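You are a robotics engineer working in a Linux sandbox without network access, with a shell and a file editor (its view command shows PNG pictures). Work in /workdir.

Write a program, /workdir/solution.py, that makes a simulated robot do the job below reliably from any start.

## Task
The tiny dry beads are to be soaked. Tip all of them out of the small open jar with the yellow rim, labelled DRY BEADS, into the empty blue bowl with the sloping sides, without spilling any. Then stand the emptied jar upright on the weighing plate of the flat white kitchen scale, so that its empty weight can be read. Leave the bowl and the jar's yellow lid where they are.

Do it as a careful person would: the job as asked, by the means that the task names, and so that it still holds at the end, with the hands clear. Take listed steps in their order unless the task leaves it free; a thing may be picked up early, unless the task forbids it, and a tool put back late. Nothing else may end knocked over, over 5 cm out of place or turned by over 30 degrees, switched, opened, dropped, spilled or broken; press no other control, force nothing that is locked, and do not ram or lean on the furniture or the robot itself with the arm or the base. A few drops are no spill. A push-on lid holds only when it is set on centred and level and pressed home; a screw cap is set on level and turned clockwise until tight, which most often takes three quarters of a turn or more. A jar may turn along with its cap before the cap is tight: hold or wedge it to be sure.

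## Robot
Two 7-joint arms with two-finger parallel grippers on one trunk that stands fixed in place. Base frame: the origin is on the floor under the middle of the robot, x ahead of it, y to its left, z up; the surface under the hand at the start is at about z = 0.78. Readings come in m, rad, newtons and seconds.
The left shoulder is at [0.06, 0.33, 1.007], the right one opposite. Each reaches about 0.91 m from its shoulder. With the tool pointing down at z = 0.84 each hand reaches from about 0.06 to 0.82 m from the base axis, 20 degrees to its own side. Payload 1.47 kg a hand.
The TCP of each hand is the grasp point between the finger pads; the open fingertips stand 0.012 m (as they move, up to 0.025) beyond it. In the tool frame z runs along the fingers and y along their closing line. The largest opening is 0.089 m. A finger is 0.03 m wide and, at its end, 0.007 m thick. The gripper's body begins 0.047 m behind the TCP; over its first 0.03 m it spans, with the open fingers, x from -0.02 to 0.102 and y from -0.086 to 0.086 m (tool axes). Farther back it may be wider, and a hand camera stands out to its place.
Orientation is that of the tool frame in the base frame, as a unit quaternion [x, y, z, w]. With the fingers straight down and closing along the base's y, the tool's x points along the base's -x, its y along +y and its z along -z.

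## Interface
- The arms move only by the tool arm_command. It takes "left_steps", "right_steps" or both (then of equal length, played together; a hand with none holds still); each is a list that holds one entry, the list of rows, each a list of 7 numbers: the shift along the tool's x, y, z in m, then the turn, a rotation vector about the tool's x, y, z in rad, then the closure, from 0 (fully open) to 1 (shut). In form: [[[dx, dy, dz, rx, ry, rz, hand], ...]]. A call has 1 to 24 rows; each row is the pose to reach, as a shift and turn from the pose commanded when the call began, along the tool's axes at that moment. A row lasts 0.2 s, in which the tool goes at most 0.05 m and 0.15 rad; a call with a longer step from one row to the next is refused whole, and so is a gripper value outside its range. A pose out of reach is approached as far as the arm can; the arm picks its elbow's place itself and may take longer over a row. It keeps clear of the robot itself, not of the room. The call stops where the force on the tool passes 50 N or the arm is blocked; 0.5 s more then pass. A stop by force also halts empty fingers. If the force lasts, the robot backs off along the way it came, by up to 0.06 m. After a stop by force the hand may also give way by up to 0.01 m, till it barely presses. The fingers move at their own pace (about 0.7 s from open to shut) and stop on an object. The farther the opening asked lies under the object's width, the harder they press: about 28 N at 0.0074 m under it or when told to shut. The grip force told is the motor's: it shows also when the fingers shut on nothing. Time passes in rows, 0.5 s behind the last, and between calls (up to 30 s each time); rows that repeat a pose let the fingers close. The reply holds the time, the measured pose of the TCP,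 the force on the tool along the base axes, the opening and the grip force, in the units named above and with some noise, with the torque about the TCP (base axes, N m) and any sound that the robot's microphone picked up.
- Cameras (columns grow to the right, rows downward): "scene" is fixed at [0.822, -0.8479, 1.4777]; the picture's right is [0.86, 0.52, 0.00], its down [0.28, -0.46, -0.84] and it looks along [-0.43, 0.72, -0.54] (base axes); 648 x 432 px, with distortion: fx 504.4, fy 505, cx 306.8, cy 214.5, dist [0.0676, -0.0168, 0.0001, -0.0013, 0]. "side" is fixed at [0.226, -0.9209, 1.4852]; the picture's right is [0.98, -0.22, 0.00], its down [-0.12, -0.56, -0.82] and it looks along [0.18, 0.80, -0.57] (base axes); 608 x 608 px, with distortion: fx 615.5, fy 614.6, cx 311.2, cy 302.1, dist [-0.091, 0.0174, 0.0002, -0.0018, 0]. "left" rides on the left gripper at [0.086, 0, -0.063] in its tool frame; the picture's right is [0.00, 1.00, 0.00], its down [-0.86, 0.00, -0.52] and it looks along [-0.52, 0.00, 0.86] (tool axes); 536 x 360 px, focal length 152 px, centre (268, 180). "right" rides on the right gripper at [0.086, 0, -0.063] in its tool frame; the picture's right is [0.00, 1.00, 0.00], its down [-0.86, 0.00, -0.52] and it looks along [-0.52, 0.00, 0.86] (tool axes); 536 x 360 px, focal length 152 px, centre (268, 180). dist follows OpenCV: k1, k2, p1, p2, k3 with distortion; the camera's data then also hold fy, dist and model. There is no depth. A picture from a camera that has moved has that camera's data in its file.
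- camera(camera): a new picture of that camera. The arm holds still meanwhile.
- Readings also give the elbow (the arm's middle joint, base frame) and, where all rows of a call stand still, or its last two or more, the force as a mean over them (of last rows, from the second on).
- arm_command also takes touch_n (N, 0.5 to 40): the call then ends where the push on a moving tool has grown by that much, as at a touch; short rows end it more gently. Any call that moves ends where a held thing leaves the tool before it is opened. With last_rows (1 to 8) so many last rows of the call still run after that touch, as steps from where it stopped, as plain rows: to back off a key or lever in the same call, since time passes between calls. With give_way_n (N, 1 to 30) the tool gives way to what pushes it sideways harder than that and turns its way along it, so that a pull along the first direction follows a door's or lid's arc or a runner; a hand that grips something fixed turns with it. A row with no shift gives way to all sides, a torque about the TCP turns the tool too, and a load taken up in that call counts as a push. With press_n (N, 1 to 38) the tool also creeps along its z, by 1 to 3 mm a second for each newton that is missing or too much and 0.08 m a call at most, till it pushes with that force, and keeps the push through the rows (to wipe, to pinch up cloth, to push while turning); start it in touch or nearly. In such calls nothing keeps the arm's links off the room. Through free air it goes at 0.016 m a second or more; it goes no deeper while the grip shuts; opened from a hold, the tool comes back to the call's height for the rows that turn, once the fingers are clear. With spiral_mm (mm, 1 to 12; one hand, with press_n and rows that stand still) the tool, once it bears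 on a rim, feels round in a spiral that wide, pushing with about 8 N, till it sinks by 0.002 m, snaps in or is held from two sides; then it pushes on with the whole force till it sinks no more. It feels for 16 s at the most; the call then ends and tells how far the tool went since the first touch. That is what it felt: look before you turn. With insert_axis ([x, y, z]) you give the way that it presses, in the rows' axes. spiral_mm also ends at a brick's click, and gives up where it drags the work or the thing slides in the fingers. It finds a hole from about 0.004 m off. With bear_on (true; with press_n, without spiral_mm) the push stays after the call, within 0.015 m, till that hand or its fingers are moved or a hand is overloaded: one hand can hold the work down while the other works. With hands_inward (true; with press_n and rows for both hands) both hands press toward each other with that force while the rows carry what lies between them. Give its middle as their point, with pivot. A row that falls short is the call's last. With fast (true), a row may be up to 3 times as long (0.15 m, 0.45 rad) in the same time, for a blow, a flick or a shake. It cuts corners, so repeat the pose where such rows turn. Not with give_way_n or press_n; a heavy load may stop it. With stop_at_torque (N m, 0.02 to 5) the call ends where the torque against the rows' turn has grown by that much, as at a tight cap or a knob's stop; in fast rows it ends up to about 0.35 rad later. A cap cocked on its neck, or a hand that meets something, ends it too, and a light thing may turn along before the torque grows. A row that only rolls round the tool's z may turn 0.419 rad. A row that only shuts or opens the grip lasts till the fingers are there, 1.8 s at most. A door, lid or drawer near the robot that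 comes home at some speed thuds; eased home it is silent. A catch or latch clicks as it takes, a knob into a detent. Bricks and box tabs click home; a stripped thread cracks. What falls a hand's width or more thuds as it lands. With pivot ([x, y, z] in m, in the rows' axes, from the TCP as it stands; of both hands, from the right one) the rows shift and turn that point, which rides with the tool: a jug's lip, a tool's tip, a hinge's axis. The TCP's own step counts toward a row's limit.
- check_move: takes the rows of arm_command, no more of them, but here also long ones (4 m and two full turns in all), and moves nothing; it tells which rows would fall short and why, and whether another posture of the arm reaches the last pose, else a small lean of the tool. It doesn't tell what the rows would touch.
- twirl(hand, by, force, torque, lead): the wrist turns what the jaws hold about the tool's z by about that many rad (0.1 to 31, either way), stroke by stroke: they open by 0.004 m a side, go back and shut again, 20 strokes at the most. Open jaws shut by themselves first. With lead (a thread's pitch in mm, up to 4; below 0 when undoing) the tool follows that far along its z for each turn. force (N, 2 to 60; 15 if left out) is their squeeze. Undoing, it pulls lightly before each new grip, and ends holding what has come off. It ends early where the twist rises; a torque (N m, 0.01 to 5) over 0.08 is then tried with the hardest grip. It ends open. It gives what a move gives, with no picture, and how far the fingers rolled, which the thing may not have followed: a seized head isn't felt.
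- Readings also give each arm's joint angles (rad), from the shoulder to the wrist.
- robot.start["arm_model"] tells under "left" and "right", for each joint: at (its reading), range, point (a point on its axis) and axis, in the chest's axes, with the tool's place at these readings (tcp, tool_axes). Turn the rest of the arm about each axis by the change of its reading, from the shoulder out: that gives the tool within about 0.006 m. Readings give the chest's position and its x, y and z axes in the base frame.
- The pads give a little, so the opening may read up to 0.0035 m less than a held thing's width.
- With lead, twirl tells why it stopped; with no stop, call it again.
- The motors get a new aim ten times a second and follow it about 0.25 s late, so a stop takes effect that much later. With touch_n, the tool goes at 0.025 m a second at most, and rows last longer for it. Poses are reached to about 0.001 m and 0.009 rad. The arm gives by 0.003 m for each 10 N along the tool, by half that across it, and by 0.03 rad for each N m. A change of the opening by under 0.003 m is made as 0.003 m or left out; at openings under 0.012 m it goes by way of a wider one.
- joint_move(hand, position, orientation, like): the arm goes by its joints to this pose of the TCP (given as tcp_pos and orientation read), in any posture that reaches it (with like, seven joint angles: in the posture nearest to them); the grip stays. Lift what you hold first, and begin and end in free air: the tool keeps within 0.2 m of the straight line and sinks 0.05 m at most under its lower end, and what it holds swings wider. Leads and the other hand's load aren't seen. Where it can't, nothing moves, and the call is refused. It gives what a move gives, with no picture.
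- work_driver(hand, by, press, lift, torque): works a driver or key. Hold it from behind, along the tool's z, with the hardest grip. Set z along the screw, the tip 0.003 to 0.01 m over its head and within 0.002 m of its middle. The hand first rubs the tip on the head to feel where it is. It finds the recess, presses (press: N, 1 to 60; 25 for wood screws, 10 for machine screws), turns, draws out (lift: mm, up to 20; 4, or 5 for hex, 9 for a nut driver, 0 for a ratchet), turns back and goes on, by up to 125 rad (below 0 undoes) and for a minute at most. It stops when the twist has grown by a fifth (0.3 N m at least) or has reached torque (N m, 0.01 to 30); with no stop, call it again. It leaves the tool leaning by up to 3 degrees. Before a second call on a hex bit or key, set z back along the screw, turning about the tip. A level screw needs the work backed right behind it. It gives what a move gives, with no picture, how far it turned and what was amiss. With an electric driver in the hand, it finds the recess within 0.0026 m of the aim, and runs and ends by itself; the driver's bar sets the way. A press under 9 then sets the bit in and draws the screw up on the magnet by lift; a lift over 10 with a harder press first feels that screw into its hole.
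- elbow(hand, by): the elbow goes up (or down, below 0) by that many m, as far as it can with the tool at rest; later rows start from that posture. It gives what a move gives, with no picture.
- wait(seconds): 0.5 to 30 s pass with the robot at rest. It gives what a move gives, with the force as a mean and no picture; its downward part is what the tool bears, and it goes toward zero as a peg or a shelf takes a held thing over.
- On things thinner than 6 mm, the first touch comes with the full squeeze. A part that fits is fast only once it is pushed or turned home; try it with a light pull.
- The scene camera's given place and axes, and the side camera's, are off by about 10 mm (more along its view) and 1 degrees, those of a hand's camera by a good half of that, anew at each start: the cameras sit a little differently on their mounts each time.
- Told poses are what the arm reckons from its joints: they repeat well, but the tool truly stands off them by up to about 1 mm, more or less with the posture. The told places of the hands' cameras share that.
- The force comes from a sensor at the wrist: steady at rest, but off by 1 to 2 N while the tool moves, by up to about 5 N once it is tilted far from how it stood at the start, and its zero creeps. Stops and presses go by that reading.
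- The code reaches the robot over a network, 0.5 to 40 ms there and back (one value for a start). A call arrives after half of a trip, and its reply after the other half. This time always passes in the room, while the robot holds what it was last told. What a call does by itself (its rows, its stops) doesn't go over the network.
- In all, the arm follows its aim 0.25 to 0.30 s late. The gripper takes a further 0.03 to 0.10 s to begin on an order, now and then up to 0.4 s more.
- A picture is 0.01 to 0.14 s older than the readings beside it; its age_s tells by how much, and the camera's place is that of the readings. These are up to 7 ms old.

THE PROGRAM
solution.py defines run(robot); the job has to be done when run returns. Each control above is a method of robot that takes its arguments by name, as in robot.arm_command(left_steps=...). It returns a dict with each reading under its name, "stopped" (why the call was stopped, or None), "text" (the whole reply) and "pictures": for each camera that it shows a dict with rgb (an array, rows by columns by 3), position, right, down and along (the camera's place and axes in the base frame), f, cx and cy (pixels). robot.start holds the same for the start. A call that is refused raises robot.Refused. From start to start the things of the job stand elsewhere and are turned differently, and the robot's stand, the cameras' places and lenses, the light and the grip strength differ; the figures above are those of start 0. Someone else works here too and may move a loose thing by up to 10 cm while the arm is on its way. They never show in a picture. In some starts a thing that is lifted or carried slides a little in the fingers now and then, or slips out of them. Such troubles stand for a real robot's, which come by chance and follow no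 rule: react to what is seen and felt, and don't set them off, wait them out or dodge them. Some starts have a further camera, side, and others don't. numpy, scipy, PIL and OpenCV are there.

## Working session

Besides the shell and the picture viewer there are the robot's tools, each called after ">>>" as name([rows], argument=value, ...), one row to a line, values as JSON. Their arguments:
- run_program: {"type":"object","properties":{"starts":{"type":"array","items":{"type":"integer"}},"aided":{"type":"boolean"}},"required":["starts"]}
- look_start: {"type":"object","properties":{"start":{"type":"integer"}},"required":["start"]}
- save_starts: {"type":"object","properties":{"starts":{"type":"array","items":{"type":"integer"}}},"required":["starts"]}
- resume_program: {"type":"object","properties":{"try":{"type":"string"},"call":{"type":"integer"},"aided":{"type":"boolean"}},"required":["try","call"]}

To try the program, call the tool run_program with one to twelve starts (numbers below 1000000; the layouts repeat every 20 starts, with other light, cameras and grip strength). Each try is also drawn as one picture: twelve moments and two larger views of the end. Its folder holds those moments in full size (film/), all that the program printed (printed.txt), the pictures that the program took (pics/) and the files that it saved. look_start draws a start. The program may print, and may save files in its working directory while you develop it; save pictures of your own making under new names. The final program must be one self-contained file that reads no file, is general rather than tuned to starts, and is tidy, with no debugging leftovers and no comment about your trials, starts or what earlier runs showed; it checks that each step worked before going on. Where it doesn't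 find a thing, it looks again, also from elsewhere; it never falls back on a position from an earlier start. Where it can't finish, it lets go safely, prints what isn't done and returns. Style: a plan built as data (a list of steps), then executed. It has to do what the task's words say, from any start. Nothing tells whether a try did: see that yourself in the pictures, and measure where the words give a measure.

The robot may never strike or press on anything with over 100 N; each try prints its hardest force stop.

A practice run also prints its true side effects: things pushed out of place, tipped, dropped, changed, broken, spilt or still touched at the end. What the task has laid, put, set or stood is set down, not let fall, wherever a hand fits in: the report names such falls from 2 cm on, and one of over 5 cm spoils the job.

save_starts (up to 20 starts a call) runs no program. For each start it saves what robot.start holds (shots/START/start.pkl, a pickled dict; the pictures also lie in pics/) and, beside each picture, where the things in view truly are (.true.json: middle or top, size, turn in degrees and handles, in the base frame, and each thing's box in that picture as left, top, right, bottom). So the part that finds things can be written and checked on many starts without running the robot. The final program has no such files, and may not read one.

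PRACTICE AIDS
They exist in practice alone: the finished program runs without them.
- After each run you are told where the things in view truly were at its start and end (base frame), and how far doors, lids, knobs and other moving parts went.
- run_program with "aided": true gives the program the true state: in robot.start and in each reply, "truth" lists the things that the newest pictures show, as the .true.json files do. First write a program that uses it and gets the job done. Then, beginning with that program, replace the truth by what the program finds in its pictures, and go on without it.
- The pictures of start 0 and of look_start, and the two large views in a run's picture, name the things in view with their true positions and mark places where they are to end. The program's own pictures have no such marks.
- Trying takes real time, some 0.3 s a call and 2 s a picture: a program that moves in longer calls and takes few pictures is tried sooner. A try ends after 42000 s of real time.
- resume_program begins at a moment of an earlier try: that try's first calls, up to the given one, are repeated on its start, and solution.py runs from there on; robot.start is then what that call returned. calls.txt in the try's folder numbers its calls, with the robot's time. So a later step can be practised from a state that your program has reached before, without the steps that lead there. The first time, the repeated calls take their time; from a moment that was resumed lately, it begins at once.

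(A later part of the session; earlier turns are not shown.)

```bash
cd /workdir && ls dev runs | head -100 && cat dev/build.sh && cat dev/p_see.py
```

```text
dev:
base.py
build.sh
cal.pkl
clean.py
exp1.py
kin.py
logs.py
marks.pkl
p_arm.py
p_job.py
p_map.py
p_see.py
plan0.py
see.py
sheet.py
spare_grip.py
t_cal.py
t_grip.py
t_grip2.py
t_map.py
t_plan.py
t_ring.py
t_spot.py
vis.py

runs:
002_start16
003_start2
004_start12
004_start3
005_start0
005_start1
005_start3
005_start4
006_start10
006_start11
006_start12
006_start13
006_start14
006_start15
006_start17
006_start5
006_start6
006_start7
006_start8
006_start9
007_start100
007_start101
007_start102
007_start103
007_start104
007_start105
007_start106
007_start107
007_start108
007_start109
008_start110
008_start111
008_start112
008_start113
008_start114
008_start115
008_start116
008_start117
008_start118
008_start119
#!/bin/bash
cd /workdir; cat dev/p_see.py dev/p_map.py dev/p_arm.py dev/p_job.py > dev/clean.py
if [ "$1" = dev ]; then cat dev/clean.py dev/wrap.py $2 > solution.py; elif [ "$1" = final ]; then cp dev/clean.py solution.py; fi
"""Tip the dry beads into the blue bowl, then stand the emptied jar on the kitchen scale.

Everything is found with the hand cameras. A hand pose is (x, y, z, heading, lean): the fingers
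close along a level line, and with a positive lean they point toward the heading while the camera
hangs low behind them. Lowering the lean of a hand that holds the jar tips the jar.
"""
from collections import namedtuple

import cv2
import numpy as np
from scipy import ndimage
from scipy.optimize import least_squares
from scipy.spatial.transform import Rotation

rad = np.radians
UP = np.array([0.0, 0.0, 1.0])

# The things, in metres. Heights count from what a thing stands on.
TABLE = 0.78
AREA = np.array([[0.10, -0.70], [1.05, 0.50]])
JAR_RADIUS, JAR_HEIGHT, RING_RADIUS, RING_HEIGHT = 0.028, 0.053, 0.022, 0.040
BOWL_RADIUS, BOWL_HEIGHT = 0.066, 0.059
SCALE_HEIGHT, PLATE_HALF = 0.018, 0.070
# Places on the scale, from its button: x away from the reader, y to the reader's left.
SCALE_OUTLINE = np.array([[-0.025, -0.030], [0.195, 0.140]])
DISPLAY = np.array([[-0.011, 0.026], [0.011, 0.084]])
PLATE = np.array([0.103, 0.055])

# The hand camera's mount, and four corners of the open fingertips, in the tool frame.
CAMERA_PLACE = np.array([0.0858, 0.0, -0.0628])
CAMERA_AXES = np.array([[0, 1, 0], [-0.8562, 0, -0.5167], [-0.5167, 0, 0.8562]])
FINGER_CORNERS = np.array([[0.0182, -0.0474, 0.0081], [-0.0106, -0.0442, 0.0089],
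                           [0.0182, 0.0474, 0.0081], [-0.0106, 0.0442, 0.0089]])
GRIPPER_ROW = 280

# The arm: left shoulder, link sizes, and the hand as balls (x, y, z, radius) in the tool frame.
SHOULDER = np.array([0.06, 0.33, 1.007])
UPPER_ARM, FOREARM, FOREARM_KINK, WRIST_OFFSET, FLANGE = 0.2977, 0.3512, 0.2225, 0.076, 0.247
HAND = np.array([[0.008, -0.048, 0.008, 0.012], [0.008, 0.048, 0.008, 0.012], [0, -0.066, -0.055, 0.022],
                 [0, 0.066, -0.055, 0.022], [0.087, 0, -0.075, 0.020], [-0.035, 0, -0.100, 0.025],
                 [0, 0, -0.080, 0.040], [0, 0, -0.130, 0.045], [0, 0, -0.190, 0.045], [0, 0, -0.260, 0.050]])
HELD_JAR = np.array([[0, 0, 0.008, 0.034]])
# The empty hand travels at FLIGHT or higher. Under the lamp, beyond this x, the wrist keeps below this z.
FLIGHT, HEADROOM = 0.93, (0.58, 1.21)
PARK = (0.29, 0.56, 1.08, 150, 0)
LOOKOUTS = [[(0.42, 0.34, 1.02, 90, -10), (0.58, 0.16, 1.00, 180, -25), (0.42, 0.08, 1.02, 90, -10)],
            [(0.34, 0.42, 0.98, 110, -10), (0.54, 0.30, 0.96, 180, -25), (0.52, 0.00, 0.96, 70, 0),
             (0.32, 0.10, 0.98, 90, -10)]]

# The grip on the jar, and the pour: the lip in the tool frame, and its height over the rim by tip.
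GRIP_HEIGHT, GRIP_BACK, SQUEEZE, HELD_WIDTH = 0.032, 0.005, 0.48, 0.055
POURING_LEAN, CARRYING_LEANS = rad(42), rad([22, 32, 42])
LIP, LIP_SHORT = np.array([-0.029, 0, -0.001]), 0.008
LIP_OVER_RIM = rad([0, 40, 80, 128, 140]), [0.076, 0.066, 0.037, 0.034, 0.044]
TIPS = rad([0, 20, 40, 60, 80, 100, 115, 128, 140])
HEADINGS = rad(np.arange(-60, 421, 7.5))


# ---------------------------------------------------------------- geometry

def unit(v):
    return v / np.maximum(np.linalg.norm(v, axis=-1, keepdims=True), 1e-9)


def dot(a, b):
    return (a * b).sum(-1)


def stack(*parts):
    return np.stack(np.broadcast_arrays(*parts), -1)


def toward(heading):
    return stack(np.cos(heading), np.sin(heading), 0.0)


def angle_about(axis, a, b):
    return np.arctan2(dot(np.cross(a, b), axis), dot(a, b))


def nearest_turn(angle, near):
    return angle + 2 * np.pi * np.round((near - angle) / (2 * np.pi))


def gap(a, b):
    """Level distance between two places."""
    return np.linalg.norm(a[..., :2] - b[..., :2], axis=-1)


def circle(radius, count=24):
    return radius * toward(np.linspace(0, 2 * np.pi, count, endpoint=False))


def frame(corners, grow, count=6):
    """Points along the sides of a rectangle that is grown by a margin, its corners left out."""
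    (x0, y0), (x1, y1) = corners
    share = np.linspace(0.15, 0.85, count)
    xs, ys = x0 + share * (x1 - x0), y0 + share * (y1 - y0)
    return np.concatenate([stack(xs, y0 - grow), stack(xs, y1 + grow),
                           stack(x0 - grow, ys), stack(x1 + grow, ys)])


def grid(*ticks):
    return np.stack(np.meshgrid(*ticks, indexing="ij"), -1)


def refine(score, guess, span):
    """The best value within span of guess and its score, by ever finer grids."""
    best, span = np.array(guess, float), np.array(span, float)
    for count in (13, 5, 5, 5):
        offsets = [np.linspace(-s, s, count if s else 1) for s in span]
        trials = best + grid(*offsets).reshape(-1, len(span))
        scores = score(trials)
        best, span = trials[np.argmax(scores)], span * 2 / (count - 1)
    return best, scores.max()


def plane(area, height, step):
    return grid(*(np.arange(low, high, step) for low, high in area.T), [height])[:, :, 0]


def around(place, reach=0.14):
    return place[:2] + [[-reach], [reach]]


def peaks(score, area, height, step, count):
    """The highest local maxima of a score over a level area, best first."""
    places = plane(area, height, step)
    scores = np.concatenate([score(strip) for strip in np.array_split(places, 8)])
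    top = scores == ndimage.maximum_filter(scores, int(0.05 / step))
    return places[top][np.argsort(-scores[top])[:count]]


# ---------------------------------------------------------------- seeing

def calibrate(pictures):
    """How a hand camera sits on its mount (shift and turn), from where it sees the fingertips."""
    corner, zoom = np.array([130, 180]), 4
    grey = np.max([p["rgb"].mean(2) for p in pictures], 0)[corner[1]:290, corner[0]:406]
    dark = cv2.resize(grey, None, fx=zoom, fy=zoom) < np.percentile(grey, [5, 60]).mean()
    labels, _ = ndimage.label(cv2.morphologyEx(np.uint8(dark), cv2.MORPH_OPEN, np.ones((13, 13))))
    fingers = [np.nonzero(labels == k + 1) for k in np.argsort(np.bincount(labels.flat)[1:])[-2:]]
    if len(fingers) < 2:
        return None
    marks = []
    for (v, u), inward in zip(sorted(fingers, key=lambda f: f[1].mean()), (1, -1)):
        depth = np.where(v < v.min() + 40 * zoom, inward * u, -np.inf)
        marks += [[u[v < v.min() + 10].mean() + 0.5, v.min()],
                  [inward * depth.max() + (inward > 0), v[depth > depth.max() - zoom].mean() + 0.5]]
    seen = corner + np.array(marks) / zoom - [pictures[0]["cx"], pictures[0]["cy"]]

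    def misfit(mount):
        local = (FINGER_CORNERS - CAMERA_PLACE) @ CAMERA_AXES.T - mount[:3]
        local = local @ Rotation.from_rotvec(mount[3:]).as_matrix()
        pixels = pictures[0]["f"] * local[:, :2] / local[:, 2:]
        return np.r_[(pixels - seen).ravel() / 0.3, mount / [0.004, 0.004, 0.008, 0.009, 0.009, 0.009]]

    fit = least_squares(misfit, np.zeros(6), x_scale=0.005)
    return fit.x if fit.cost < 30 else None


class View:
    """A hand camera's picture as colour features, balanced on the white of the gripper's body."""

    def __init__(self, picture, mount):
        told = np.array([picture[k] for k in ("right", "down", "along")])
        self.origin = picture["position"] + mount[:3] @ told
        self.axes = Rotation.from_rotvec(mount[3:]).as_matrix().T @ told
        self.focal, self.centre = picture["f"], np.array([picture["cx"], picture["cy"]]) - 0.5
        rgb = np.float32(picture["rgb"])
        white = np.median(rgb[325:355, 200:336], (0, 1)) + 1
        red, green, blue = cv2.split(rgb * (white.mean() / white))
        level = (red + green + blue) / 3 + 20
        self.light = np.log(level)
        self.yellow = (np.minimum(red, green) - blue) / level
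        self.blue = (np.minimum(green, blue) - red) / level
        self.green = (green - (red + blue) / 2) / level

    def project(self, points):
        """Pixels of points, and the pixels to a metre there."""
        local = (points - self.origin) @ self.axes.T
        scale = self.focal / np.maximum(local[..., 2:], 1e-3)
        return self.centre + local[..., :2] * scale, scale

    def read(self, feature, pixels):
        """A feature at pixels; NaN outside the picture and on the gripper's body."""
        flat = np.float32(pixels).reshape(1, -1, 2)
        parts = [cv2.remap(feature[:GRIPPER_ROW], flat[:, k:k + 30000], None, cv2.INTER_LINEAR,
                           borderValue=np.nan) for k in range(0, flat.shape[1], 30000)]
        return np.concatenate(parts, 1).reshape(pixels.shape[:-1])

    def at(self, feature, points):
        return self.read(feature, self.project(points)[0])


def pooled(views, evidence):
    """Mean evidence over the views and the last axis; what is hardly in view scores low."""
    total = seen = 0.0
    for view in views:
        values = evidence(view)
        total += np.nansum(values, -1) / values.shape[-1]
        seen += np.isfinite(values).mean(-1)
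    return total / np.maximum(seen, min(len(views), 2))


def ring_score(views, centres, ring=circle(RING_RADIUS)):
    """How well a thin yellow ring shows around each centre, up to 1."""
    def evidence(view):
        pixels, scale = view.project(centres[..., None, :] + ring)
        along = unit(np.roll(pixels, -1, -2) - np.roll(pixels, 1, -2))
        across = along[..., ::-1] * [1, -1] * np.maximum(0.005 * scale, 2.0)
        one, middle, other = (view.read(view.yellow, pixels + k * across) for k in (-1, 0, 1))
        ridge = middle - 0.8 * np.maximum(one, other) - 0.2 * np.minimum(one, other)
        return np.tanh(np.maximum(ridge, -0.05) / 0.35)
    return pooled(views, evidence)


def bowl_score(views, centres):
    """How well the edge of a blue disc shows around each centre, up to 1."""
    def evidence(view):
        inner, outer = (view.at(view.blue, centres[..., None, :] + circle(BOWL_RADIUS + d, 36))
                        for d in (-0.005, 0.005))
        return np.tanh((np.maximum(inner, 0) - np.maximum(outer, 0)) / 0.25)
    return pooled(views, evidence)


def on_scale(poses, points):
    """Base-frame places of points on scales that stand at poses (button x, y and yaw)."""
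    ahead, left = toward(poses[..., 2:]), toward(poses[..., 2:] + np.pi / 2)
    button = stack(poses[..., 0], poses[..., 1], TABLE + SCALE_HEIGHT)
    return button[..., None, :] + ahead * points[:, :1] + left * points[:, 1:2]


def button_score(views, centres):
    """How well a dark button on a light ground shows at each centre, up to 1."""
    def evidence(view):
        inner, outer = (view.at(view.light, centres[..., None, :] + circle(r, 8)) for r in (0.006, 0.015))
        return np.tanh((outer.min(-1, keepdims=True) - inner) / 0.6)
    return pooled(views, evidence)


def scale_score(views, poses):
    """How well the scale's button, greenish display and outline show at each pose, up to 1."""
    def step(view, feature, corners):
        inner, outer = (view.at(feature, on_scale(poses, frame(corners, d))) for d in (-0.004, 0.004))
        return inner - outer
    button = button_score(views, on_scale(poses, np.zeros((1, 2)))[..., 0, :])
    display = pooled(views, lambda view: np.tanh(step(view, view.green, DISPLAY) / 0.06))
    outline = pooled(views, lambda view: np.tanh(step(view, view.light, SCALE_OUTLINE) / 0.15))
    return (button + display + outline) / 3


def spot_jars(views, ground, area=AREA):
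    """Places where the jar may stand on the ground given, as (foot, score), the likeliest first."""
    def score(feet):
        return ring_score(views, feet + RING_HEIGHT * UP)
    found = [refine(score, p, [0.004, 0.004, 0]) for p in peaks(score, area, ground, 0.003, 5)]
    return sorted(found, key=lambda f: -f[1])


def spot_bowl(views, area=AREA):
    """The middle of the bowl's rim, and its score."""
    def score(centres):
        return bowl_score(views, centres)
    return refine(score, peaks(score, area, TABLE + BOWL_HEIGHT, 0.005, 1)[0], [0.008, 0.008, 0])


def spot_scale(views, area=AREA):
    """The scale's pose (button x, y and yaw), and its score."""
    def score(poses):
        return scale_score(views, poses)
    buttons = peaks(lambda centres: button_score(views, centres), area, TABLE + SCALE_HEIGHT, 0.004, 12)
    poses = stack(buttons[:, :1], buttons[:, 1:2], rad(np.arange(-180, 180, 2))).reshape(-1, 3)
    return refine(score, poses[np.argmax(score(poses))], [0.005, 0.005, rad(4)])


def bead_share(view, middle, radius):
    """The share of a level disc that shows the colour of the beads."""
    disc = np.concatenate([circle(r, 48) for r in np.linspace(0.1, 1, 12) * radius])
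    return np.mean(view.at(view.yellow, middle + disc) > 0.3)
```

```bash
cd /workdir && cat dev/p_map.py dev/p_arm.py
```

```text
class Room:
    """How high things may stand on the table: space is filled, from the table up, until the views
    show bare table behind it. Beside the table only the robot's own space counts as free."""

    CELL, FINE = 0.01, 0.004
    TALLEST, OWN_SPACE = 0.13, 0.45

    def __init__(self, views):
        self.cells, fine = plane(AREA, TABLE, self.CELL), plane(AREA, TABLE, self.FINE)
        voxels = self.cells[:, :, None] + np.arange(0, self.TALLEST, self.CELL)[:, None] * UP
        votes = 0
        for view in views:
            rays = voxels - view.origin
            behind = view.origin + rays * (TABLE - view.origin[2]) / rays[..., 2:]
            votes += self.lookup(self.judge(view, fine), behind, self.FINE)
        filled = np.logical_and.accumulate(votes <= 0, -1)
        self.open_table = ndimage.distance_transform_edt(~filled[..., 0], self.CELL)
        labels, _ = ndimage.label(filled[..., 0] & (self.cells[..., 0] < self.OWN_SPACE))
        filled[(labels > 0) & np.isin(labels, labels[0])] = False
        self.height = filled.sum(-1) * self.CELL

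    @staticmethod
    def lookup(image, points, step):
        index = np.rint((points[..., :2] - AREA[0]) / step).astype(int)
        return image[tuple(np.clip(index[..., k], 0, image.shape[k] - 1) for k in (0, 1))]

    @staticmethod
    def judge(view, table):
        """A view's votes: 3 on wide stretches of plain grey, -1 on other things, 0 where it can't tell."""
        light, *colours = (view.at(cv2.GaussianBlur(feature, (0, 0), 1.0), table)
                           for feature in (view.light, view.yellow, view.blue, view.green))
        bend = np.abs(light - cv2.GaussianBlur(light, (0, 0), 1.5))
        shown = np.isfinite(bend) & (gap(table, view.origin) < 1.8 * (view.origin[2] - TABLE))
        shown &= ~ndimage.binary_dilation(light < np.percentile(view.light, 75) - 1.0, iterations=3)
        grey = shown & (np.max(colours, 0) < 0.13)
        plain = grey & (bend < np.clip(7 * np.median(bend[grey]) if grey.any() else 0, 0.008, 0.025))
        disc = cv2.getStructuringElement(cv2.MORPH_ELLIPSE, (11, 11))
        return 4 * ndimage.binary_opening(plain, disc) - shown

    def clearance(self, height):
        """A function that gives the room left around balls that ride with the hand, for these heights."""
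        free = np.arange(0, 0.35, self.CELL) >= height[..., None]
        distance = ndimage.distance_transform_edt(free, self.CELL) - self.CELL / 2

        def room_around(poses, balls):
            centres = poses[..., None, :3] + balls[:, :3] @ np.swapaxes(tool_axes(poses), -1, -2)
            index = np.moveaxis(centres - self.cells[0, 0], -1, 0) / self.CELL
            return (ndimage.map_coordinates(distance, index, order=1, mode="nearest") - balls[:, 3]).min(-1)
        return room_around


# ---------------------------------------------------------------- the arms

class Hitch(Exception):
    """A step did not work; the job is made safe and planned anew."""


def tool_axes(poses):
    """The tool's x, y and z axes, as columns."""
    ahead, sin, cos = toward(poses[..., 3]), np.sin(poses[..., 4:]), np.cos(poses[..., 4:])
    return np.stack([-ahead * cos - UP * sin, np.cross(UP, ahead), ahead * sin - UP * cos], -1)


def pose_of(place, heading, lean):
    return stack(place[..., 0], place[..., 1], place[..., 2], heading, lean)


def grip_pose(foot, heading, lean, lift=0.0):
    """The hand around a jar whose foot is lifted from a place."""
    return pose_of(foot - GRIP_BACK * toward(heading) + np.multiply.outer(GRIP_HEIGHT + lift, UP), heading, lean)


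def pour_pose(rim, heading, lean, tip):
    """The hand that holds the jar tipped, with its lip over the middle of the bowl."""
    pose = pose_of(rim - LIP_SHORT * toward(heading), heading, lean - tip)
    pose[..., 2] += np.interp(tip, *LIP_OVER_RIM)
    pose[..., :3] -= tool_axes(pose) @ LIP
    return pose


def between(keys, step, turn):
    """Poses along the lines through key poses, at most a step and a turn apart."""
    poses = []
    for a, b in zip(keys, keys[1:]):
        count = np.ceil(max(np.linalg.norm((b - a)[:3]) / step, np.linalg.norm((b - a)[3:]) / turn, 1))
        poses += list(np.linspace(a, b, int(count) + 1)[1:])
    return np.array(poses)


class Arm:
    def __init__(self, robot, name, side):
        self.robot, self.name, self.side = robot, name, side
        self.shoulder = SHOULDER * [1, side, 1]
        self.reading, self.closure, self.mount = robot.start, 0.0, None

    def bearing(self, place):
        return np.arctan2(place[..., 1] - self.shoulder[1], place[..., 0] - self.shoulder[0])

    def orientation(self):
        return Rotation.from_quat(self.reading[f"{self.name}_orientation"]).as_matrix()

    def pose(self):
        """The measured pose, its heading counted so that it tells how far the wrist is wound."""
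        place, axes = np.array(self.reading[f"{self.name}_tcp_pos"]), self.orientation()
        heading = np.arctan2(-axes[0, 1], axes[1, 1])
        wound = self.bearing(place) + self.side * (np.pi + self.reading[f"{self.name}_joint angles"][6])
        return pose_of(place, nearest_turn(heading, wound), np.arctan2(-axes[2, 0], -axes[2, 2]))

    def wrist(self, poses):
        """The wrist's place from the shoulder, and its three joint angles, with the elbow up."""
        x, _, z = np.moveaxis(tool_axes(poses), -1, 0)
        wrist = flange = poses[..., :3] - FLANGE * z - self.shoulder
        for _ in range(10):
            span = np.clip(np.linalg.norm(wrist, axis=-1, keepdims=True), 0.08, UPPER_ARM + FOREARM - 1e-4)
            corner = np.arccos((FOREARM ** 2 + span ** 2 - UPPER_ARM ** 2) / (2 * FOREARM * span))
            slope, out = np.arcsin(unit(wrist)[..., 2:]) - corner - FOREARM_KINK, unit(wrist * [1, 1, 0])
            forearm = out * np.cos(slope) + UP * np.sin(slope)
            aside = unit(forearm - dot(forearm, z)[..., None] * z)
            wrist = 0.4 * wrist + 0.6 * (flange - WRIST_OFFSET * aside)
        twist = -self.side * angle_about(forearm, np.cross(UP, out), np.cross(forearm, z))
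        roll = -self.side * angle_about(z, aside, x)
        roll = nearest_turn(roll, self.side * (poses[..., 3] - self.bearing(poses)) - np.pi)
        return wrist, twist, np.arccos(np.clip(dot(forearm, z), -1, 1)), roll

    def ease(self, poses):
        """How easily the arm holds poses: 1 and more is easy, under 0 is beyond it."""
        wrist, twist, bend, roll = self.wrist(poses)
        span, back = np.linalg.norm(wrist, axis=-1), poses[..., :3] - FLANGE * tool_axes(poses)[..., 2]
        other = self.shoulder * [1, -1, 1]
        return np.minimum.reduce([
            (0.645 - span) / 0.035, (span - 0.17) / 0.08, (2.9 - abs(twist)) / 0.5,
            (bend - 0.2) / 0.4, (2.8 - bend) / 0.4, (3.0 - abs(roll)) / 0.4,
            (np.minimum(gap(back, other), gap(wrist + self.shoulder, other)) - 0.17) / 0.05,
            (wrist[..., 0] + 0.06) / 0.05,
            np.maximum(HEADROOM[0] - back[..., 0], HEADROOM[1] - back[..., 2]) / 0.05])

    def rows(self, poses):
        axes = self.orientation()
        shifts = (poses[:, :3] - self.pose()[:3]) @ axes
        rows = np.c_[shifts, Rotation.from_matrix(axes.T @ tool_axes(poses)).as_rotvec()]
        lead_in = between([np.zeros(6), rows[0]], 0.049, 0.145)
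        return {f"{self.name}_steps": [[[*row, self.closure] for row in np.r_[lead_in, rows[1:]].tolist()]]}

    def can_follow(self, poses):
        return f"{self.name} hand would fall short" not in self.robot.check_move(**self.rows(poses))

    def move(self, keys, step=0.045, turn=0.14, touch=None):
        """Go through key poses. Returns whether it felt a touch; raises if it ends short otherwise."""
        poses = between([self.pose(), *keys], step, turn)
        for part in np.array_split(poses, -(-len(poses) // 18)):
            self.reading = self.robot.arm_command(**self.rows(part), **({"touch_n": touch} if touch else {}))
            stopped, miss = self.reading["stopped"], abs(self.pose() - part[-1])
            if self.closure and not self.holding():
                raise Hitch("the jar left the fingers")
            if stopped and touch:
                return True
            if stopped or miss[:3].max() > 0.008 or miss[3:].max() > 0.05:
                raise Hitch(f"the {self.name} hand did not get there: {stopped or 'out of reach'}")
        return False

    def rise(self, height=FLIGHT):
        pose = self.pose()
        if pose[2] < height - 0.005:
            self.move([pose_of(pose[:3] + (height - pose[2]) * UP, *pose[3:])], step=0.025)

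    def swing(self, keys):
        """Poses through key poses on arcs about the shoulder."""
        polar = [np.r_[gap(k, self.shoulder), self.bearing(k), k[2:]] for k in keys]
        way = np.concatenate([np.linspace(a, b, 9)[1:] for a, b in zip(polar, polar[1:])])
        way[:, :2] = (self.shoulder + way[:, :1] * toward(way[:, 1]))[:, :2]
        return way

    def fly(self, goal):
        """Take the empty hand to a pose above all things, drawn in on the way where that is easier."""
        self.rise()
        start = self.pose()
        drawn = [pose_of((self.shoulder + 0.42 * toward(self.bearing(p))) * [1, 1, 0] + 0.96 * UP, p[3], 0.0)
                 for p in (start, goal)]
        direct, roundabout = self.swing([start, goal]), self.swing([start, *drawn, goal])
        easy = self.ease(direct).min() >= min(0.7, self.ease(roundabout).min() - 0.1)
        try:
            self.move(direct if easy else roundabout)
        except Hitch:
            if self.reading["stopped"]:
                raise
            self.rise(0.99)
            self.go_by_joints(drawn[1] + [0, 0, 0.06, 0, 0])
            self.move([goal])

    def go_by_joints(self, goal):
        posture = [-self.side * self.bearing(goal), 0, 0, 2, *self.wrist(goal)[1:]]
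        self.reading = self.robot.joint_move(
            hand=self.name, position=goal[:3].tolist(), like=[float(q) for q in posture],
            orientation=Rotation.from_matrix(tool_axes(goal)).as_quat().tolist())

    def station(self, x, y, z, heading, lean):
        """A pose given for the left arm, in metres and degrees, mirrored for this one."""
        return np.array([x, self.side * y, z, self.side * rad(heading), rad(lean)])

    def park(self):
        if gap(self.pose(), self.station(*PARK)) > 0.02:
            self.fly(self.station(*PARK))

    def set_fingers(self, closure):
        self.closure = closure
        self.reading = self.robot.arm_command(**{f"{self.name}_steps": [[[0, 0, 0, 0, 0, 0, closure]]]})

    def holding(self):
        return self.closure > 0 and abs(self.reading[f"{self.name}_gripper_width"] - HELD_WIDTH) < 0.005

    def picture(self):
        return self.robot.camera(camera=self.name)["pictures"][self.name]

    def look(self):
        return View(self.picture(), self.mount)
```

```bash
cd /workdir && cat dev/p_job.py
```

```text
# ---------------------------------------------------------------- the job

Step = namedtuple("Step", "what action arguments")


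def strain(margin):
    return np.maximum(1 - margin, 0) ** 2 + 3 * np.maximum(0.3 - margin, 0)


class Job:
    def __init__(self, robot):
        self.robot = robot
        self.arms = [Arm(robot, "right", -1), Arm(robot, "left", 1)]
        self.jar = self.bowl = self.scale = self.room = None
        self.not_the_jar, self.clearances = [], {}
        self.lean, self.poured, self.placed = POURING_LEAN, False, False

    # What stands where.

    def plate(self):
        return on_scale(self.scale, PLATE[None])[0]

    def off_scale(self, places):
        """How far places lie outside the scale's outline; below 0 inside it."""
        offset = places - on_scale(self.scale, SCALE_OUTLINE.mean(0)[None])[0]
        local = stack(*(dot(offset, toward(self.scale[2] + turn)) for turn in (0, np.pi / 2)))
        return (abs(local) - np.ptp(SCALE_OUTLINE, axis=0) / 2).max(-1)

    def clearance(self, bowl=True, scale=True):
        """The room around the hand, with or without the bowl and the scale as obstacles."""
        key = (bowl, scale, *self.bowl, *self.scale)
        if key not in self.clearances:
            cells = self.room.cells
            self.clearances[key] = self.room.clearance(np.maximum.reduce([
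                self.room.height,
                bowl * (gap(cells, self.bowl) < BOWL_RADIUS + 0.003) * (BOWL_HEIGHT + 0.005),
                scale * (self.off_scale(cells) < 0.003) * (SCALE_HEIGHT + 0.001)]))
        return self.clearances[key]

    def spot_jar(self, views, area):
        """Where the jar's foot may be, on the table or on the scale, as (foot, score), best first."""
        on_table = [f for f in spot_jars(views, TABLE, area) if self.off_scale(f[0]) > 0]
        weighed = [f for f in spot_jars(views, TABLE + SCALE_HEIGHT, around(self.plate())) if self.off_scale(f[0]) < 0]
        return sorted(on_table + weighed, key=lambda f: -f[1])

    def survey(self):
        """Look over the table with both hands until the jar, the bowl and the scale are found."""
        pictures = {arm: [] for arm in self.arms}
        for lookouts in LOOKOUTS:
            for arm in self.arms:
                self.give_room(arm)
                for lookout in lookouts:
                    arm.fly(arm.station(*lookout))
                    pictures[arm].append(arm.picture())
                if arm.mount is None:
                    arm.mount = calibrate(pictures[arm])
            if any(arm.mount is None for arm in self.arms):
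                missing = "the fingertips"
                continue
            views = [View(picture, arm.mount) for arm in self.arms for picture in pictures[arm]]
            missing = self.take_stock(views)
            if not missing:
                return
        raise Hitch(f"could not make out {missing}")

    def take_stock(self, views):
        """Note the things and the clutter that the views show. Returns what is missing, if anything."""
        bowl, score = spot_bowl(views)
        if score < 0.3:
            return "the blue bowl"
        scale, score = spot_scale(views)
        if score < 0.3:
            return "the scale"
        self.bowl, self.scale = bowl, scale
        jars = [foot for foot, score in self.spot_jar(views, AREA)
                if score > 0.08 and sum(gap(foot, other) < 0.02 for other in self.not_the_jar) < 2]
        if not jars:
            return "the jar"
        self.jar, self.room, self.clearances = jars[0], Room(views), {}
        cells = self.room.cells
        self.room.height[(gap(cells, self.jar) < 0.05) | (gap(cells, bowl) < 0.1) | (self.off_scale(cells) < 0.03)] = 0
        return None

    # Which way the hand points. A stop is (cost, upright pose) for each of the HEADINGS.

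    def standing_stop(self, arm, foot, lean):
        """The hand around a jar that stands at a place, or at each of several."""
        foot = foot[..., None, :]
        low, high = (grip_pose(foot, arm.side * HEADINGS, lean, lift) for lift in (0.0, 0.08))
        room = self.clearance(scale=foot[..., 2].max() < TABLE + 0.01)(low, HAND)
        return strain(np.minimum(arm.ease(low), arm.ease(high))) + strain(room / 0.025), low

    def pouring_stop(self, arm):
        poses = pour_pose(self.bowl, arm.side * HEADINGS[:, None], POURING_LEAN, TIPS)
        room = self.clearance(bowl=False)(poses, HAND)
        return strain(arm.ease(poses).min(1)) + strain(room.min(1) / 0.02), poses[:, 0]

    @staticmethod
    def choose_headings(arm, stops):
        """The cost of the easiest way through stops, and the pose at each."""
        total, ways = stops[0][0], [[pose] for pose in stops[0][1]]
        for (_, before), (cost, poses) in zip(stops, stops[1:]):
            line = np.linspace(before[:, None], poses[None], 8)[1:-1] + [0, 0, 0.03, 0, 0]
            turn = abs(before[:, None, 3] - poses[None, :, 3])
            through = total[:, None] + 0.5 * strain(arm.ease(line).min(0)) + 0.03 * turn
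            ways = [ways[k] + [pose] for k, pose in zip(through.argmin(0), poses)]
            total = through.min(0) + cost
        return total.min(), ways[total.argmin()]

    @staticmethod
    def here(arm):
        return np.zeros(1), arm.pose()[None]

    def errand(self, arm, source, pour, target):
        """The cost, and the first pose, of taking the jar from source to target, pouring on the way or not."""
        options = [self.choose_headings(arm, [self.standing_stop(arm, source, lean),
                                              *([self.pouring_stop(arm)] if pour else []),
                                              self.standing_stop(arm, target, lean)])
                   for lean in ([POURING_LEAN] if pour else CARRYING_LEANS)]
        cost, poses = min(options, key=lambda option: option[0])
        return cost, poses[0]

    def open_spot(self, arms, near):
        """A place on the open table that all these arms reach well, near the places given."""
        cells = self.room.cells[::3, ::3].reshape(-1, 3)
        room = np.minimum.reduce([self.room.open_table[::3, ::3].ravel(), self.off_scale(cells),
                                  gap(cells, self.bowl) - BOWL_RADIUS])
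        cells, room = cells[room > 0.04], room[room > 0.04]
        if not len(cells):
            raise Hitch("no open table is in view")
        cost = strain(room / 0.11) + sum(gap(cells, place) for place in near)
        for arm in arms:
            cost += self.standing_stop(arm, cells, POURING_LEAN)[0].min(1)
        return cells[cost.argmin()]

    def low_way(self, arm, goal):
        """Poses that take the upright jar to above a goal, round things rather than high over them."""
        start, share = arm.pose(), np.linspace(0, 1, 41)[:, None]
        aside = np.cross(UP, unit((goal - start)[:3] * [1, 1, 0]))
        ways = []
        for bow, lag in grid(np.arange(-0.18, 0.19, 0.03), [-0.3, 0, 0.3]).reshape(-1, 2):
            way = start + share * (goal - start)
            way[:, :3] += bow * np.sin(np.pi * share) * aside
            way[:, 3:4] += lag * np.sin(np.pi * share) * (goal[3] - start[3])
            ways.append(way)
        ways, lifts = np.array(ways), np.arange(0.025, 0.16, 0.01)
        ways[..., 2] = TABLE + GRIP_HEIGHT
        clear = self.clearance()(ways[:, :, None] + np.outer(lifts, [0, 0, 1, 0, 0]), np.r_[HAND, HELD_JAR]) > 0.01
        lift = np.where(clear.any(-1), lifts[clear.argmax(-1)], lifts[-1])
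        lift = ndimage.uniform_filter1d(ndimage.maximum_filter1d(lift, 5), 3)
        ways[..., 2] += lift
        middle = grip_pose(np.zeros(3), ways[..., 3], 0.0)[..., :3]
        over_edge = self.room.lookup(self.room.open_table, ways[..., :3] - middle, Room.CELL) < 0.04
        cost = (20 * lift.mean(1) + gap(ways[:, 1:], ways[:, :-1]).sum(1) + over_edge.mean(1)
                + strain(arm.ease(ways).min(1)))
        return ways[cost.argmin()]

    # The steps.

    def give_room(self, arm):
        for other in self.arms:
            if other is not arm:
                other.park()

    def look_over(self, arm, place):
        """A view of a place from as nearly above as the arm can."""
        heading, lean = grid(arm.side * HEADINGS, rad(np.arange(-40, 41, 10))).reshape(-1, 2).T
        slant = lean + rad(22)
        camera = place * [1, 1, 0] + (1.0 - TABLE) * np.tan(-slant)[:, None] * toward(heading) + 1.02 * UP
        poses = pose_of(camera, heading, lean)
        poses[:, :3] -= tool_axes(poses) @ CAMERA_PLACE
        cost = strain(arm.ease(poses)) + 0.5 * slant ** 2 + 0.03 * abs(heading - arm.pose()[3])
        arm.fly(poses[np.argmin(cost + 10 * (poses[:, 2] < FLIGHT - 0.015))])
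        return arm.look()

    def see_jar(self, view):
        """The jar's foot if a close view shows its ring near where it was, else None."""
        found = self.spot_jar([view], around(self.jar))
        return found[0][0] if found and found[0][1] > 0.42 else None

    def pick_up(self, arm, pour, target):
        self.give_room(arm)
        for _ in range(6):
            _, pose = self.errand(arm, self.jar, pour, self.plate() if target is None else target)
            if self.close_in(arm, *pose[3:]):
                break
            arm.rise()
        else:
            raise Hitch("the jar does not stay in one place")
        self.lean, self.placed = pose[4], False
        if arm.move([grip_pose(self.jar, *pose[3:])], step=0.01, touch=3):
            raise Hitch("the hand met something beside the jar")
        arm.set_fingers(SQUEEZE)
        if not arm.holding():
            raise Hitch("the fingers did not close on the jar")

    def close_in(self, arm, heading, lean):
        """Come down over the jar in stages; False if it turns out to stand elsewhere."""
        arm.fly(grip_pose(self.jar, heading, lean, FLIGHT - self.jar[2] - GRIP_HEIGHT))
        for lift, tolerance in ((None, 0.02), (0.07, 0.008), (0.035, 0.008)):
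            if lift and arm.move([grip_pose(self.jar, heading, lean, lift)], step=0.015, touch=3):
                raise Hitch("the hand met something over the jar")
            foot = self.see_jar(arm.look())
            if foot is None:
                foot, tolerance = self.see_jar(self.look_over(arm, self.jar)), 0
            if foot is None:
                self.not_the_jar.append(self.jar)
                raise Hitch("the jar is not where it was seen")
            if gap(foot, self.jar) >= tolerance:
                self.jar = foot
                return False
            if lift != 0.035:
                self.jar = foot
        return True

    def carry(self, arm, goal):
        """Take the upright jar to a pose at least as high as the goal."""
        way = self.low_way(arm, goal)
        way[-1, 2] = max(way[-1, 2], goal[2])
        arm.move(way, step=0.02, turn=0.08)

    def pour(self, arm):
        barred = np.zeros(len(HEADINGS))
        for _ in range(5):
            cost, poses = self.pouring_stop(arm)
            _, (_, pose) = self.choose_headings(arm, [self.here(arm), (cost + barred, poses)])
            self.carry(arm, pose)
            if not arm.can_follow(pour_pose(self.bowl, pose[3], self.lean, TIPS)):
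                barred += 20 * (abs(arm.side * HEADINGS - pose[3]) < rad(12))
            elif self.aim(arm, pose[3]):
                break
        else:
            raise Hitch("found no good way to tip the jar over the bowl")
        way = pour_pose(self.bowl, pose[3], self.lean, TIPS)
        arm.move(way[4:6], turn=0.05)
        arm.move(way[6:], turn=0.02)
        arm.reading = self.robot.wait(seconds=1.5)
        self.poured = True
        arm.move(way[-2::-1], turn=0.1)

    def aim(self, arm, heading):
        """Tip the jar part of the way, watching the bowl; False, and upright again, if it has moved."""
        way = pour_pose(self.bowl, heading, self.lean, TIPS)
        for k in (2, 3):
            arm.move(way[:k + 1] if k == 2 else way[k:k + 1], step=0.015, turn=0.07)
            bowl, score = spot_bowl([arm.look()], around(self.bowl))
            if score < 0.16 or gap(bowl, self.bowl) > 0.012:
                arm.move([way[1] + [0, 0, 0.02, 0, 0], way[0] + [0, 0, 0.02, 0, 0]], step=0.015, turn=0.07)
                if score < 0.16:
                    raise Hitch("the bowl is not under the jar")
                self.bowl = bowl
                return False
        return True

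    def set_down(self, arm, foot):
        _, (_, pose) = self.choose_headings(arm, [self.here(arm), self.standing_stop(arm, foot, self.lean)])
        self.carry(arm, pose)
        self.lower(arm, foot, pose[3])

    def weigh(self, arm):
        for _ in range(4):
            stop = self.standing_stop(arm, self.plate(), self.lean)
            heading = self.choose_headings(arm, [self.here(arm), stop])[1][1][3]
            self.carry(arm, grip_pose(self.plate() - 0.08 * toward(heading), heading, self.lean, 0.03))
            scale, score = spot_scale([arm.look()], around(self.scale))
            if score < 0.3:
                raise Hitch("the scale is not where it was seen")
            if gap(on_scale(scale, PLATE[None])[0], self.plate()) < 0.02:
                break
            self.scale = scale
        else:
            raise Hitch("the scale does not stay in one place")
        self.carry(arm, grip_pose(self.plate(), heading, self.lean))
        self.lower(arm, self.plate(), heading)
        self.placed = True

    def lower(self, arm, foot, heading):
        """Stand the jar down by touch, see whether beads are left in it, and let go."""
        if not arm.move([grip_pose(foot, heading, self.lean, -0.005)], step=0.004, touch=2):
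            raise Hitch("nothing was felt under the jar")
        if arm.pose()[2] > foot[2] + GRIP_HEIGHT + 0.022:
            raise Hitch("something is in the way under the jar")
        if bead_share(arm.look(), foot - 0.012 * toward(heading) + 0.002 * UP, 0.008) > 0.05:
            self.poured = False
        self.jar = foot
        arm.set_fingers(0.0)
        arm.rise()
        if self.see_jar(arm.look()) is None:
            raise Hitch("the jar is not seen standing where it was put")

    def check_result(self, arm):
        if not self.poured:
            raise Hitch("beads are left in the jar")
        view = self.look_over(arm, self.plate())
        scale, score = spot_scale([view], around(self.scale))
        self.scale = scale if score > 0.3 else self.scale
        foot = self.see_jar(view)
        if foot is None or gap(foot, self.plate()) > PLATE_HALF - JAR_RADIUS:
            raise Hitch("the jar does not stand on the weighing plate")
        view = self.look_over(arm, self.bowl)
        bowl, _ = spot_bowl([view], around(self.bowl))
        if bead_share(view, bowl - (BOWL_HEIGHT - 0.006) * UP, 0.035) < 0.1:
            print("No beads are to be seen in the bowl.")

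    def clear_hands(self):
        for arm in self.arms:
            arm.park()

    def make_safe(self):
        """Stand a held jar down on the open table, and lift the open hands away."""
        for arm in self.arms:
            if arm.holding():
                try:
                    pose = arm.pose()
                    arm.move([pose + [0, 0, 0.015, 0, 0], [*pose[:2], pose[2] + 0.015, pose[3], self.lean]], turn=0.07)
                    self.set_down(arm, self.open_spot([arm], [pose]))
                except Hitch:
                    if arm.holding():
                        arm.move([[*arm.pose()[:2], TABLE + GRIP_HEIGHT - 0.005, *arm.pose()[3:]]], 0.004, touch=2)
            if arm.closure:
                arm.set_fingers(0.0)
            arm.rise()

    def plan(self):
        """The steps that are left, with one hand if it reaches everything well, else with both in turn."""
        pour, plate = not self.poured, self.plate()
        spot = self.open_spot(self.arms, [self.bowl if pour else self.jar, plate])
        shares = [[(arm, self.jar, pour, plate)] for arm in self.arms]
        for first, second in (self.arms, self.arms[::-1]):
            shares += [[(first, self.jar, pour and early, spot), (second, spot, pour and not early, plate)]
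                       for early in ((True, False) if pour else (True,))]
        errands = min(shares, key=lambda share: sum(
            self.errand(*errand)[0] + 0.5 + 0.2 * (pour and k > 0 and errand[2]) for k, errand in enumerate(share)))
        steps = []
        for arm, _, pours, target in errands:
            steps.append(Step("pick up the jar", self.pick_up, (arm, pours, None if target is plate else target)))
            if pours:
                steps.append(Step("tip the beads into the bowl", self.pour, (arm,)))
            if target is not plate:
                steps.append(Step("stand the jar where the other hand reaches it", self.set_down, (arm, target)))
        return steps + [Step("stand the jar on the scale", self.weigh, (arm,)),
                        Step("check the result", self.check_result, (arm,)),
                        Step("clear the hands", self.clear_hands, ())]


def run(robot):
    job = Job(robot)
    for _ in range(6):
        steps = [Step("find the jar, the bowl and the scale", job.survey, ())]
        try:
            job.make_safe()
            job.survey()
            steps = job.plan()
            while steps:
                steps[0].action(*steps[0].arguments)
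                steps.pop(0)
            print("Done: the beads are in the bowl and the empty jar stands on the scale.")
            return
        except (Hitch, robot.Refused) as trouble:
            print(f"Could not {steps[0].what}: {trouble}.")
    try:
        job.make_safe()
        job.clear_hands()
    except (Hitch, robot.Refused) as trouble:
        print(f"Could not clear the hands: {trouble}.")
    print("Not done:", "" if job.poured else "the beads are not all in the bowl;", "the jar is not known to stand on the scale.")
```

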